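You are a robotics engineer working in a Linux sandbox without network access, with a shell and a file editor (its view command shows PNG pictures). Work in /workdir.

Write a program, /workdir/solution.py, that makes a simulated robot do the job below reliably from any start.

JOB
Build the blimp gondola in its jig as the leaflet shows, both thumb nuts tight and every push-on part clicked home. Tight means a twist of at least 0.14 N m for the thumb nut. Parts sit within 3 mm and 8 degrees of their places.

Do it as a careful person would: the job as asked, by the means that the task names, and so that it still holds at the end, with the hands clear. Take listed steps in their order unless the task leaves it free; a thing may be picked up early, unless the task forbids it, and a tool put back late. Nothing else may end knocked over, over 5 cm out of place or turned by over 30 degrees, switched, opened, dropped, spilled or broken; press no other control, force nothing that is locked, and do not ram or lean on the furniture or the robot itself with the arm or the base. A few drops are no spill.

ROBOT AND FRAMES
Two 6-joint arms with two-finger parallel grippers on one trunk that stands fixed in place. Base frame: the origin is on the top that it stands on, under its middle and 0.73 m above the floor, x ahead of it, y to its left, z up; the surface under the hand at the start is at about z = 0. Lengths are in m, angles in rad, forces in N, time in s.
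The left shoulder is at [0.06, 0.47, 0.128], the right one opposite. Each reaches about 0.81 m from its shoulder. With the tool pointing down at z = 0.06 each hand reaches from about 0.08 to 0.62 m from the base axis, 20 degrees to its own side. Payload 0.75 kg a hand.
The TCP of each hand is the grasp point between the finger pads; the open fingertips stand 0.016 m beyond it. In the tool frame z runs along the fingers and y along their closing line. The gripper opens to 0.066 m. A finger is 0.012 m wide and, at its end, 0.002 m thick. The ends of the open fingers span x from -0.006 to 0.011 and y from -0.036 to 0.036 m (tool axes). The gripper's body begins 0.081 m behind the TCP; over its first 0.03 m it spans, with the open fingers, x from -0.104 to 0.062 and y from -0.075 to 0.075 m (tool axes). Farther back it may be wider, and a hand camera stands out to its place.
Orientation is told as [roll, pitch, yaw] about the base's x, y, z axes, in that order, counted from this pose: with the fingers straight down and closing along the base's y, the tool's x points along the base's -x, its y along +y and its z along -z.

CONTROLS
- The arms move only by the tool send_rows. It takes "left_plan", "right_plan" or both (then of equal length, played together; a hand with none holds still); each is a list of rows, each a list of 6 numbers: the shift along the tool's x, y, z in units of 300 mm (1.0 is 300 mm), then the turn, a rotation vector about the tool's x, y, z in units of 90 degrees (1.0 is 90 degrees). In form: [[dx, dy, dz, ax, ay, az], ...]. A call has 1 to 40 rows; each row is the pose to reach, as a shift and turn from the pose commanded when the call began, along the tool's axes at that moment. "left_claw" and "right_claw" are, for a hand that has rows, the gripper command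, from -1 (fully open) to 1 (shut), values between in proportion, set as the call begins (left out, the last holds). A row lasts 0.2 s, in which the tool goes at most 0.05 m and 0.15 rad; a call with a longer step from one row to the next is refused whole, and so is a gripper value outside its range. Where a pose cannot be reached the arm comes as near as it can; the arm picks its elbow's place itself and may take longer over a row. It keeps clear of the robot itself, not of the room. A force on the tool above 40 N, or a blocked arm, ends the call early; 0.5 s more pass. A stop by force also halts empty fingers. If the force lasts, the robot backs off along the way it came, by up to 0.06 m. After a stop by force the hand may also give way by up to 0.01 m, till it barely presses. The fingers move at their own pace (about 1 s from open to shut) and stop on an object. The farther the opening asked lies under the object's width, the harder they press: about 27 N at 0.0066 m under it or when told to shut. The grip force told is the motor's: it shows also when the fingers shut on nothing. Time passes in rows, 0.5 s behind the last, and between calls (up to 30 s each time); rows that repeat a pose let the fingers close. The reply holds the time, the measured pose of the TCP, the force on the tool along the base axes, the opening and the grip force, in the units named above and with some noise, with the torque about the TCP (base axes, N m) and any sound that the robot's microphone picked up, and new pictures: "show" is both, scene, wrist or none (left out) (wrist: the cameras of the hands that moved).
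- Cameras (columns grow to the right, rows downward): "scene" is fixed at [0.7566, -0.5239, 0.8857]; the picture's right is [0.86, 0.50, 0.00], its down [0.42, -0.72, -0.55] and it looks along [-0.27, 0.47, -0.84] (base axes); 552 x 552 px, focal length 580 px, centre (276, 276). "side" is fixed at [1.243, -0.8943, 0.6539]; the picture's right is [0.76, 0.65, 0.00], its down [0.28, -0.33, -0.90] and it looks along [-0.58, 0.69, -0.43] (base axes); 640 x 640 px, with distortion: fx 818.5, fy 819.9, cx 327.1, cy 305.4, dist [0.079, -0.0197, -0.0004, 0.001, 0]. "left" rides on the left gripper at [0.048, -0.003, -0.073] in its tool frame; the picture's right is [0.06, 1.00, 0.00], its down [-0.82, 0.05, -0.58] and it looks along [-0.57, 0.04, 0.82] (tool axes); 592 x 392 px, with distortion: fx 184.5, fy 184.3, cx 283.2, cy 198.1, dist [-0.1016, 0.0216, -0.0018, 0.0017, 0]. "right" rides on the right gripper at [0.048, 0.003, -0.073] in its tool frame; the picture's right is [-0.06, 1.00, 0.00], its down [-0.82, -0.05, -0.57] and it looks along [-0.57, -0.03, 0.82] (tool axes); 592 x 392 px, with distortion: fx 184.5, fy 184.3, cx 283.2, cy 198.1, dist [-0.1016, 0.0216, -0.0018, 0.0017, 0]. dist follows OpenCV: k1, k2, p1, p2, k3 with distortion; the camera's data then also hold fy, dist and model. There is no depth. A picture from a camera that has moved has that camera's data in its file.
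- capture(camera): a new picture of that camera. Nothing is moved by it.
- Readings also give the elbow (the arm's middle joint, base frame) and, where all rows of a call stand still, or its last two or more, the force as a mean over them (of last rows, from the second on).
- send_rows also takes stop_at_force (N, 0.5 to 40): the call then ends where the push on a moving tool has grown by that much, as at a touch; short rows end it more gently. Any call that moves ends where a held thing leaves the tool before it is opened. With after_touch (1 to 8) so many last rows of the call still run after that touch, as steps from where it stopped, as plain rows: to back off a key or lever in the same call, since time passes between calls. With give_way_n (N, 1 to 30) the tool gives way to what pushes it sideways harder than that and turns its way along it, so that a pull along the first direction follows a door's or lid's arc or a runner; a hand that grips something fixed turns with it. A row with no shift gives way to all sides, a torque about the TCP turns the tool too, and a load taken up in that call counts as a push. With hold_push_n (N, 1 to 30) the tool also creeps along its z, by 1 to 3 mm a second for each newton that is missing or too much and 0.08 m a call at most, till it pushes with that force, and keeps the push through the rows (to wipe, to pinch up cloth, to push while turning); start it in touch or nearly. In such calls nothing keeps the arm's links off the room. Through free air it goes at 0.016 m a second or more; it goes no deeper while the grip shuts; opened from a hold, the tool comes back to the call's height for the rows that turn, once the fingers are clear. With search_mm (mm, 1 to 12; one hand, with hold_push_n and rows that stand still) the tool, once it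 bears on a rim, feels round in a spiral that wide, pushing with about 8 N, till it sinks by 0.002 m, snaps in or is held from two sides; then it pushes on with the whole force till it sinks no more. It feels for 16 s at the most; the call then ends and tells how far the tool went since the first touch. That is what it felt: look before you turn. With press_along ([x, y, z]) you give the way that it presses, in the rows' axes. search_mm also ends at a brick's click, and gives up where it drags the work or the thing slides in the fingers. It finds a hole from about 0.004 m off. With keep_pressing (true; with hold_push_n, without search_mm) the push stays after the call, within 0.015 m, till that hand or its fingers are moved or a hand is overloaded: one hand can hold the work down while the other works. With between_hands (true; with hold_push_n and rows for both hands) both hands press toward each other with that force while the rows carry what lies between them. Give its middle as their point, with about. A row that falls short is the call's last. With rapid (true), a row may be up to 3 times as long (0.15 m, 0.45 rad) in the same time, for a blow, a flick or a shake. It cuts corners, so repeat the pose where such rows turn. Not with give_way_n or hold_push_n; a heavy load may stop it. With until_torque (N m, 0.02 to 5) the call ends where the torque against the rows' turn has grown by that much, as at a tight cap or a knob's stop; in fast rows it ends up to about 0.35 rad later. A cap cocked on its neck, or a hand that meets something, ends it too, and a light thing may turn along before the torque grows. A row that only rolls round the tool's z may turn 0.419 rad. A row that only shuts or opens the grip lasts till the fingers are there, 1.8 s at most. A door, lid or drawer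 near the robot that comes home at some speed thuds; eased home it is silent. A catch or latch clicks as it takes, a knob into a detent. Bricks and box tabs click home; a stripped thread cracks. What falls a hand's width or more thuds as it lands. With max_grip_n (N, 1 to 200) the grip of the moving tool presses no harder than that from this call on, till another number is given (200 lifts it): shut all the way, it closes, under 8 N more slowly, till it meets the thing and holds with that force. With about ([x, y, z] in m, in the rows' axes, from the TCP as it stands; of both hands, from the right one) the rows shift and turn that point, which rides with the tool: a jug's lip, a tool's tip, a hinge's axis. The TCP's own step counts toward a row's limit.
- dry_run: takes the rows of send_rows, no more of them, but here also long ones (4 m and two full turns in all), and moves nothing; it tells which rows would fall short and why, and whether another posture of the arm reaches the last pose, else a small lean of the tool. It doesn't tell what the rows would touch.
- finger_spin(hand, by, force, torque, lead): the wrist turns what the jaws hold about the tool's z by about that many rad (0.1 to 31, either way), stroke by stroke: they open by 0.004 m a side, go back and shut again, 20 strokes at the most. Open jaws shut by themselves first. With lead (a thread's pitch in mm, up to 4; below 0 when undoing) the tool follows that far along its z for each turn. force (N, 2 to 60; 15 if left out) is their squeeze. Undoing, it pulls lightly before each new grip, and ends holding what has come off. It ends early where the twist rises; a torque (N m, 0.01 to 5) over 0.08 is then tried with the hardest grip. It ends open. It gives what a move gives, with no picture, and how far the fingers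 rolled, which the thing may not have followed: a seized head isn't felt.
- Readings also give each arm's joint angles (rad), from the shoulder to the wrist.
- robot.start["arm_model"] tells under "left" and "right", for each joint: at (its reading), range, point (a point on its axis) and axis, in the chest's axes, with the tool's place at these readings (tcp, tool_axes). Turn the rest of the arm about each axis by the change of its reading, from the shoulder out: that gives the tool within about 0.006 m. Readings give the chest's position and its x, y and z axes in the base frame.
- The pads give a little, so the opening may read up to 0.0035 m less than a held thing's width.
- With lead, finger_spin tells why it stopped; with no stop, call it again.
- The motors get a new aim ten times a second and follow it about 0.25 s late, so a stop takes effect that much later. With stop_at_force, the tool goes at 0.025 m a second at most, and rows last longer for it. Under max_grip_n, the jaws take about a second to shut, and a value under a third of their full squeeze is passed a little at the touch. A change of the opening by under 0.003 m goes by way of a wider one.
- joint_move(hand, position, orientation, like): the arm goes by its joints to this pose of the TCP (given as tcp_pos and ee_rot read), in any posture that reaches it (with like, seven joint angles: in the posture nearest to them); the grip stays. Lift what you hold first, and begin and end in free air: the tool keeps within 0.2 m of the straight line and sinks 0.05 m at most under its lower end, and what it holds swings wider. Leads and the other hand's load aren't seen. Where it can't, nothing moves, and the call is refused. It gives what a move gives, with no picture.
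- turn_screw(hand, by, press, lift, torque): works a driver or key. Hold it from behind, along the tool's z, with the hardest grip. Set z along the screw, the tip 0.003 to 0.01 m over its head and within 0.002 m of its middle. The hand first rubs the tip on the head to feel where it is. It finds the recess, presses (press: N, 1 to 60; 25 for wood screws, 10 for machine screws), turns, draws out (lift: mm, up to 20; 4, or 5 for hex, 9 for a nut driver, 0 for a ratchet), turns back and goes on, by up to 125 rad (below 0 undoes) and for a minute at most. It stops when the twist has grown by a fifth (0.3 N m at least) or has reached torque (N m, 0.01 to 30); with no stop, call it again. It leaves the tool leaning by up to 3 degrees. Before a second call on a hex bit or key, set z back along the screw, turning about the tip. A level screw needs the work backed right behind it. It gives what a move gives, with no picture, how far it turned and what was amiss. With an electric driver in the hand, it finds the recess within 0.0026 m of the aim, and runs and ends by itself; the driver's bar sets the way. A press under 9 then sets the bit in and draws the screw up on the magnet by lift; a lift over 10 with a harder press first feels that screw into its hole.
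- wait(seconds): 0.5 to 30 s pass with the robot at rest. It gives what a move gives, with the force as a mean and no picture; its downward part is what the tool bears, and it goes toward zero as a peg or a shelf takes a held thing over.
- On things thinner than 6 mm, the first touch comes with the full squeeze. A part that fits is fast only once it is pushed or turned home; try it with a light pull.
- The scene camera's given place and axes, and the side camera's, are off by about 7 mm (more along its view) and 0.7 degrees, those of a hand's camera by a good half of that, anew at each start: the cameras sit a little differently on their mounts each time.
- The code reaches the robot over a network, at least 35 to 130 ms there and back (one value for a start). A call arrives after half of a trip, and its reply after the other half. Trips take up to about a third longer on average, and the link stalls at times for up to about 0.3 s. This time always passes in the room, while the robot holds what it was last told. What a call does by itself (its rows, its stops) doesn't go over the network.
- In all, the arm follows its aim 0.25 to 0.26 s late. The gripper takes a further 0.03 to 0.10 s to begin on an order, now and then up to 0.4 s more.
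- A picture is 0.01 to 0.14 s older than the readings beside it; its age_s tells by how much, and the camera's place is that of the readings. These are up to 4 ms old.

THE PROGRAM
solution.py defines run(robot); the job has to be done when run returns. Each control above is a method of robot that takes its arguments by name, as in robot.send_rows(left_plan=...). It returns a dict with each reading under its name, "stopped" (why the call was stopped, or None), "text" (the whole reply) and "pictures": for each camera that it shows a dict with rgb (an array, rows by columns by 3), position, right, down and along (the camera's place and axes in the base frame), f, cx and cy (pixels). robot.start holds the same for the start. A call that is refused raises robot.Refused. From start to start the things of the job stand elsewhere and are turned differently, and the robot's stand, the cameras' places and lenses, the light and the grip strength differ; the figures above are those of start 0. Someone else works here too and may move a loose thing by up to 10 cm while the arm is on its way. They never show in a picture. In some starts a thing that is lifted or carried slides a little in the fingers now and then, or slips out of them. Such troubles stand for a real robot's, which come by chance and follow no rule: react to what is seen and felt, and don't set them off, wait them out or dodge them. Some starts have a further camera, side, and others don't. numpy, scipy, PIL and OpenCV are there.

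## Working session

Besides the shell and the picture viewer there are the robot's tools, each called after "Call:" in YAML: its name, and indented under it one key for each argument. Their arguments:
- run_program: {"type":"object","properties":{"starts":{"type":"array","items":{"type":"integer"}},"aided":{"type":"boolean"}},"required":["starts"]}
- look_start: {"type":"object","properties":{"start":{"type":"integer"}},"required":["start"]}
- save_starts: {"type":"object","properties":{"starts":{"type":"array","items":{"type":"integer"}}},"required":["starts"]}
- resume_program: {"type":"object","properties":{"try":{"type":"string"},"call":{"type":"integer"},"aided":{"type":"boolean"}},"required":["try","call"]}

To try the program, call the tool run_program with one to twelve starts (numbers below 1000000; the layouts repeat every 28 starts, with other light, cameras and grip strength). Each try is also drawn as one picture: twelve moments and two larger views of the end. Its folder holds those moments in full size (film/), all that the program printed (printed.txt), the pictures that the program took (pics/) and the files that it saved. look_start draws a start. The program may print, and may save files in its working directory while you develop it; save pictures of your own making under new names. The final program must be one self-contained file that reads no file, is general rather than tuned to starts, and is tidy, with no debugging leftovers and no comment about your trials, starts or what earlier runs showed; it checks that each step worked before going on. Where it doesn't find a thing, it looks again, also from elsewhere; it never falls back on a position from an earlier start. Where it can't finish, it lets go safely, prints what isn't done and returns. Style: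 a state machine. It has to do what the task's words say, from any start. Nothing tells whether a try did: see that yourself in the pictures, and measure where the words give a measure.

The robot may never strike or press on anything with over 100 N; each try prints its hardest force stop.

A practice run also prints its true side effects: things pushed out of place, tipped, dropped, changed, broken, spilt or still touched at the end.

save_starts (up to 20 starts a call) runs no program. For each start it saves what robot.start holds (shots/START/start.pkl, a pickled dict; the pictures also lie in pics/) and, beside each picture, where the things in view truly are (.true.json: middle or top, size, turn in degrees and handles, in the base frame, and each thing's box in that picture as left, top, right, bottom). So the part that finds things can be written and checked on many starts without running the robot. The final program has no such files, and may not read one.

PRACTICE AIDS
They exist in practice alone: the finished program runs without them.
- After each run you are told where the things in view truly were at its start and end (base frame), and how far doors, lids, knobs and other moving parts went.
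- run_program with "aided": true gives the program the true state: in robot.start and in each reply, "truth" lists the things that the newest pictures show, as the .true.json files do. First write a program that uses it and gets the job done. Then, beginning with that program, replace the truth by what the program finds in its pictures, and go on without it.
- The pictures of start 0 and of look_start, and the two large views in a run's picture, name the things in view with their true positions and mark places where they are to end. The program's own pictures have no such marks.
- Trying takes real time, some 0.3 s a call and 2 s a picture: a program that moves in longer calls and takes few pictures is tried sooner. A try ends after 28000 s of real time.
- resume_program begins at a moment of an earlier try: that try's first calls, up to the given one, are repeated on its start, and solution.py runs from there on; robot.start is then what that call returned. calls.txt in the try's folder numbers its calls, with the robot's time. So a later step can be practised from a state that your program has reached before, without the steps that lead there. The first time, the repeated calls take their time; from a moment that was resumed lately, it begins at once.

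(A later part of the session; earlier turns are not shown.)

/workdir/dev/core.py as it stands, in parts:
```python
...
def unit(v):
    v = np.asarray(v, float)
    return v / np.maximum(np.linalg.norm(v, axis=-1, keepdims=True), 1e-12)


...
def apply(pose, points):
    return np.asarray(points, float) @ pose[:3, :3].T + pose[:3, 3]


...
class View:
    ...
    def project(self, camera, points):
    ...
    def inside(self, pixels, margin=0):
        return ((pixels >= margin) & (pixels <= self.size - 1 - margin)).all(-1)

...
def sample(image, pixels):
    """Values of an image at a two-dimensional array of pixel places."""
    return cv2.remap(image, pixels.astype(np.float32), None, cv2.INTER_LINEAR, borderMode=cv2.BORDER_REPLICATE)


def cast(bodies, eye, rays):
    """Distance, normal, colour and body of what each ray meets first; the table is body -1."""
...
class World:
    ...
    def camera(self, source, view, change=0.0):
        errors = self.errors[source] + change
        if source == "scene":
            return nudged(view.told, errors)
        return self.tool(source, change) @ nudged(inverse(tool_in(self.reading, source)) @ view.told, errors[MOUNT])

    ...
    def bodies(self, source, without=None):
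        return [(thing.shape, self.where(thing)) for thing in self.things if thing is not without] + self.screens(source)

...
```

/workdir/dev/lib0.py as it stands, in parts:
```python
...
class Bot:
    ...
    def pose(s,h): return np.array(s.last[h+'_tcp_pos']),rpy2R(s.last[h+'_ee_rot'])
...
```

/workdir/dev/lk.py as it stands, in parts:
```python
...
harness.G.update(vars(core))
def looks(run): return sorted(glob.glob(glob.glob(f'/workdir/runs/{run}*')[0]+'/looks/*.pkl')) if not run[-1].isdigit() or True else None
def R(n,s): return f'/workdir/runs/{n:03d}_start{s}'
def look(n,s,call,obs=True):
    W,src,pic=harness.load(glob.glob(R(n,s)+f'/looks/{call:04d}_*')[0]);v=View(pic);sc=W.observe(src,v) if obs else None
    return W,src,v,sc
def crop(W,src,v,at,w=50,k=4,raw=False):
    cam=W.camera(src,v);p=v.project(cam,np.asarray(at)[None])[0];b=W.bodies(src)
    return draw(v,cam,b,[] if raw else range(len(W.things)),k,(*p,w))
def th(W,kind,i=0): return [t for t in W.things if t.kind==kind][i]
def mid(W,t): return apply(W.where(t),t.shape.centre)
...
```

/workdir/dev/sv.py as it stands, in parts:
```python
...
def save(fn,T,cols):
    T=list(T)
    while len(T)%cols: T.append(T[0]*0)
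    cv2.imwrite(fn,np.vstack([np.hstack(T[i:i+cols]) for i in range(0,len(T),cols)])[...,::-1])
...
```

View /workdir/dev/v/a.png

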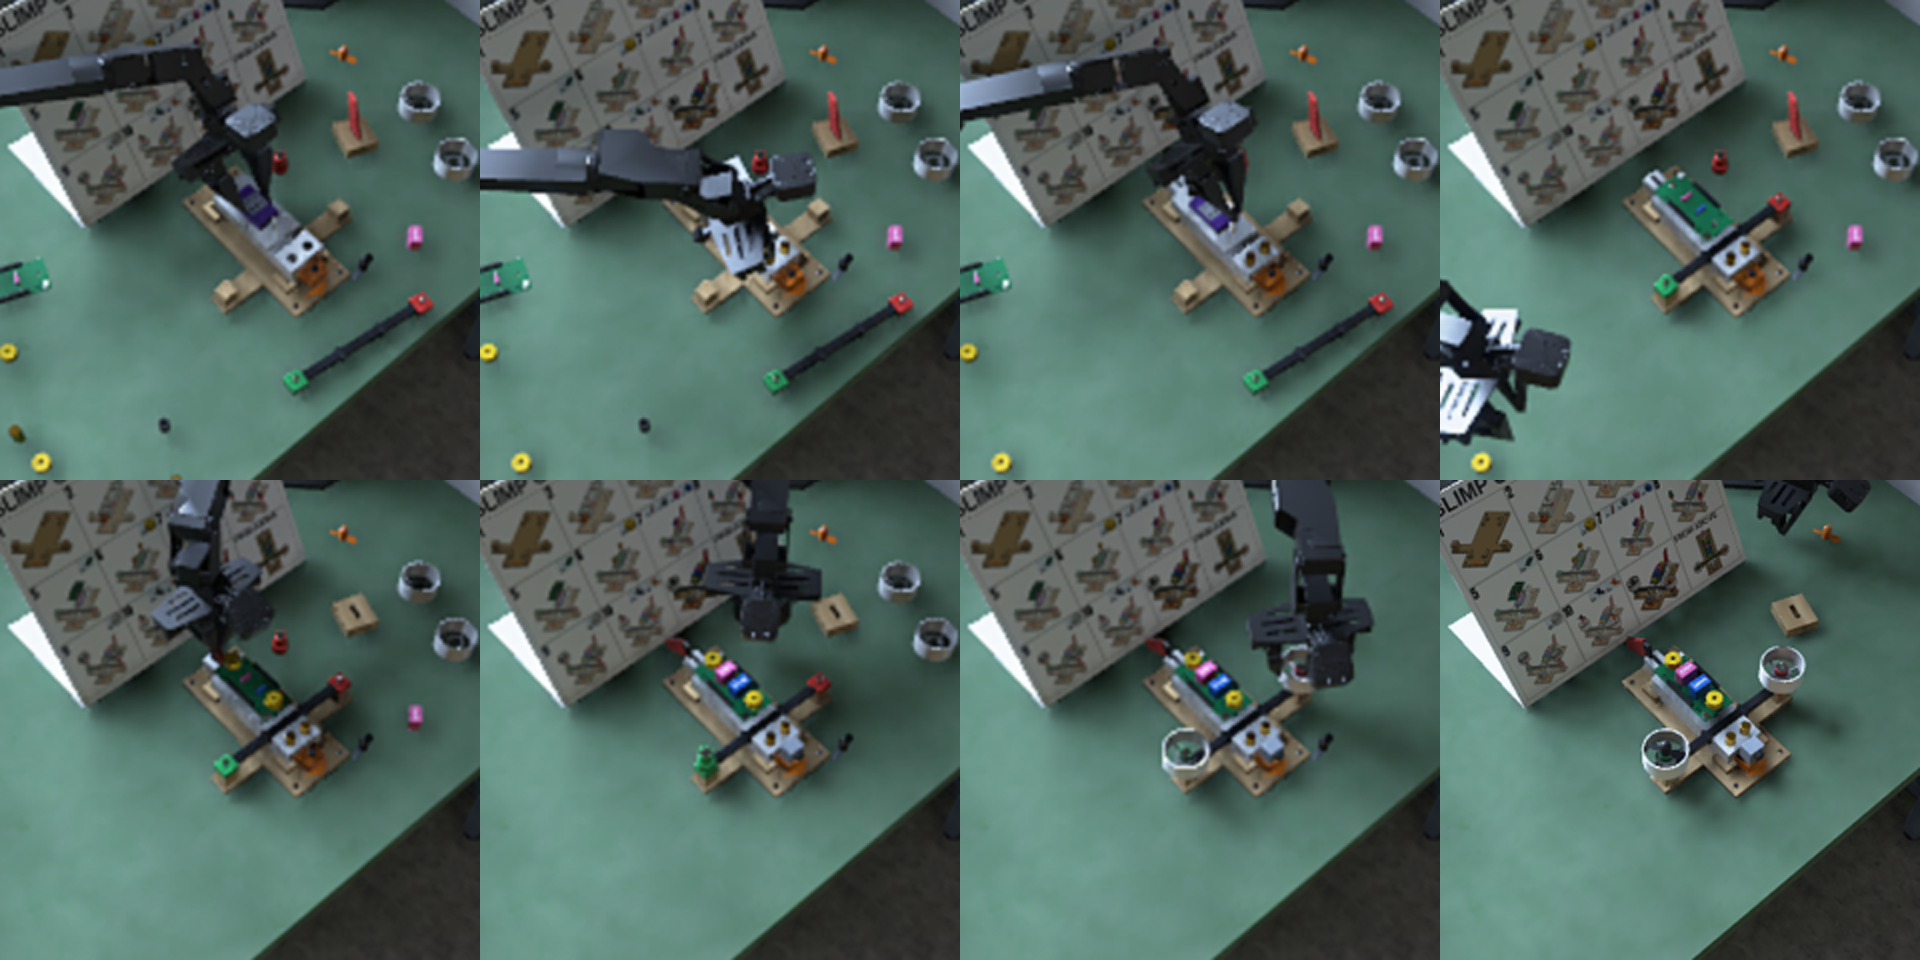

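```bash
cd /workdir/dev; export OMP_NUM_THREADS=1 OPENBLAS_NUM_THREADS=1; cat > t.py <<'E'
from lk import *
T=[]
for c in (395,396,397,402,412,420,421,432):
    W,src,v,sc=look(19,21,c)
    h=[t for t in W.things if t.hand][0];print(c,sc.get(h),h.pose[:3,3]*1e3)
    T.append(crop(W,src,v,mid(W,h),110,2))
save('v/a.png',T,4)
E
python3 t.py
```

```text
395 0.33576047328746994 [ 8.92  0.9  26.6 ]
396 0.010570657459379811 [ 8.89  0.89 26.63]
397 0.025975970903244376 [ 8.88  0.89 26.67]
402 0.018879571867295723 [ 8.88  0.88 26.65]
412 0.40342251357473935 [11.08 -0.27 29.66]
420 0.5651057967590996 [ 2.53 -0.62 25.21]
421 0.5564685069086184 [ 2.59 -0.89 25.06]
432 0.6022467960036761 [ 2.7  -0.93 23.77]
```

View /workdir/dev/v/a.png

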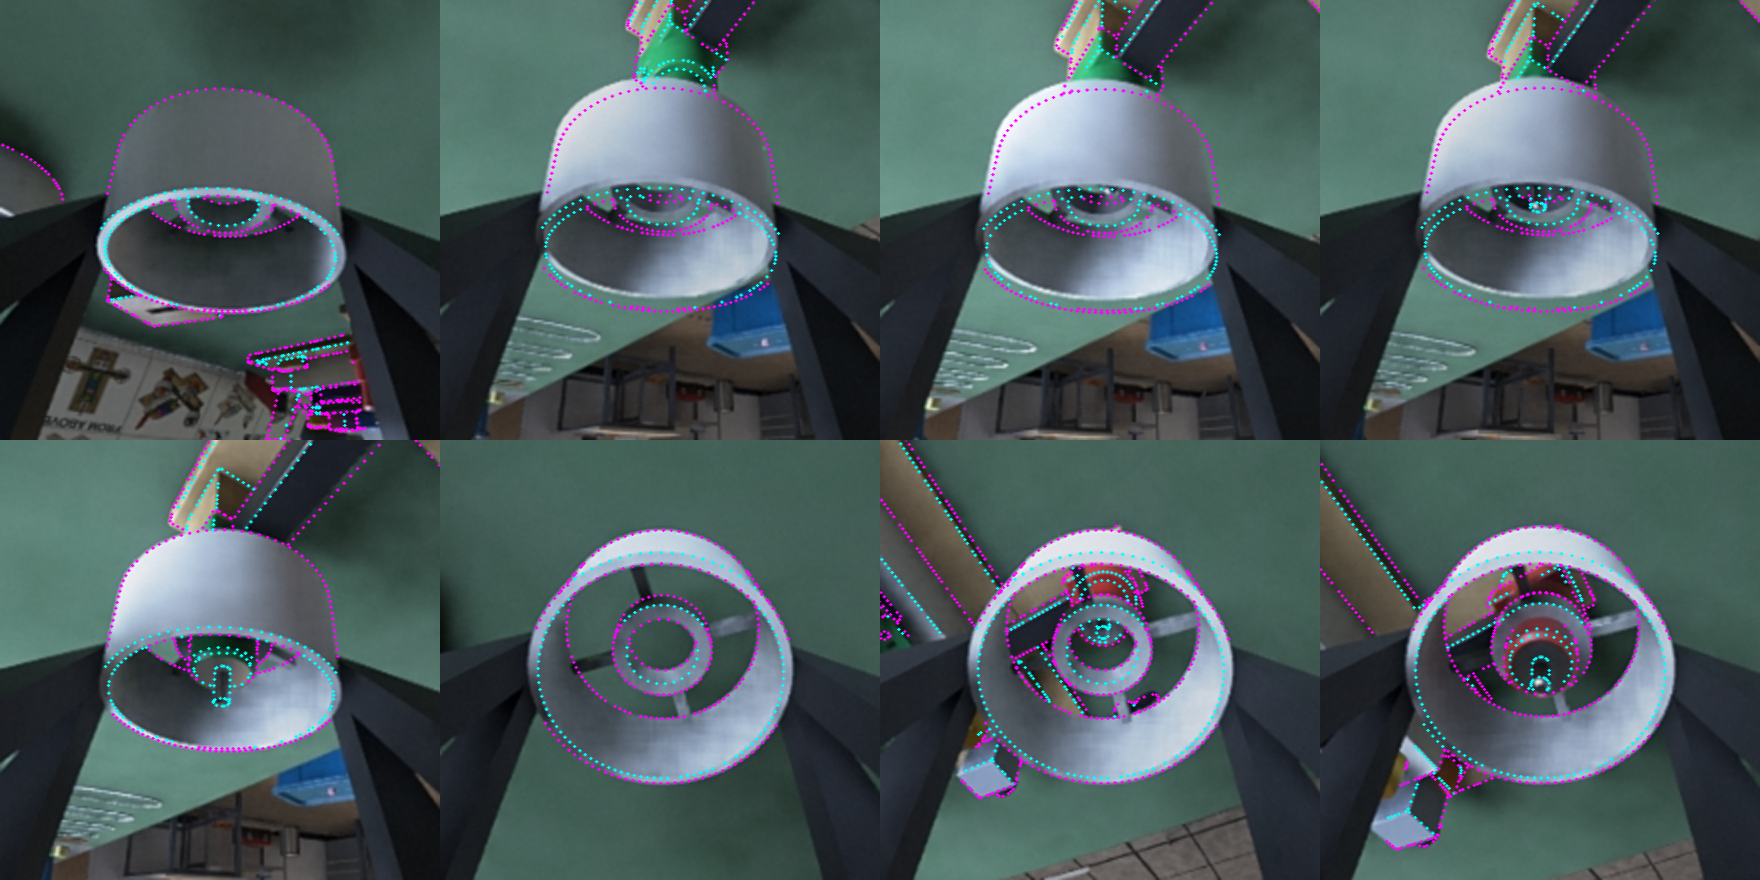

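```bash
cd /workdir/dev; export OMP_NUM_THREADS=1 OPENBLAS_NUM_THREADS=1; cat > t.py <<'E'
from lk import *
def ortho(W,src,v,pose,z,xr,yr,k=12):
    xs=np.arange(*xr,1/k);ys=np.arange(*yr,1/k);P=np.dstack(np.meshgrid(xs,ys,[z]))*1e-3
    im=sample(v.rgb,v.project(W.camera(src,v),apply(pose,P))).astype(np.uint8).copy()
    for x in range(int(xr[0])//5*5+5,int(xr[1]),5): cv2.line(im,(int((x-xr[0])*k),0),(int((x-xr[0])*k),8 if x%10 else 20),(255,255,0));x%10 or cv2.putText(im,str(x),(int((x-xr[0])*k)-12,34),0,.4,(255,255,0))
    for y in range(int(yr[0])//5*5+5,int(yr[1]),5): cv2.line(im,(0,int((y-yr[0])*k)),(8 if y%10 else 20,int((y-yr[0])*k)),(255,255,0))
    return im
T=[]
for n,s in ((19,21),(19,0)):
  best=[]
  for f in sorted(glob.glob(R(n,s)+'/looks/*.pkl')):
    c=int(f.split('/')[-1][:4])
    if not 50<c<245: continue
    W,src,v,_=look(n,s,c,False);h=th(W,'hull');p=apply(h.pose,[-.099,0,.024]);cam=W.camera(src,v)
    if src!='scene' and v.inside(v.project(cam,p),40):
        d=cast(W.bodies(src),cam[:3,3],unit(apply(h.pose,[[x,.005,.024] for x in(-.113,-.1,-.085)])-cam[:3,3]))
        if (d[3]==W.things.index(h)).all(): best.append((np.linalg.norm(p-cam[:3,3])**2/(cam[2,3]-p[2]),c))
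  for _,c in sorted(best)[:3]:
    W,src,v,_=look(n,s,c);T.append(ortho(W,src,v,th(W,'hull').pose,24,(-122,-76),(-16,16)))
save('v/a.png',T,3)
E
python3 t.py
```

```text
(no output)
```

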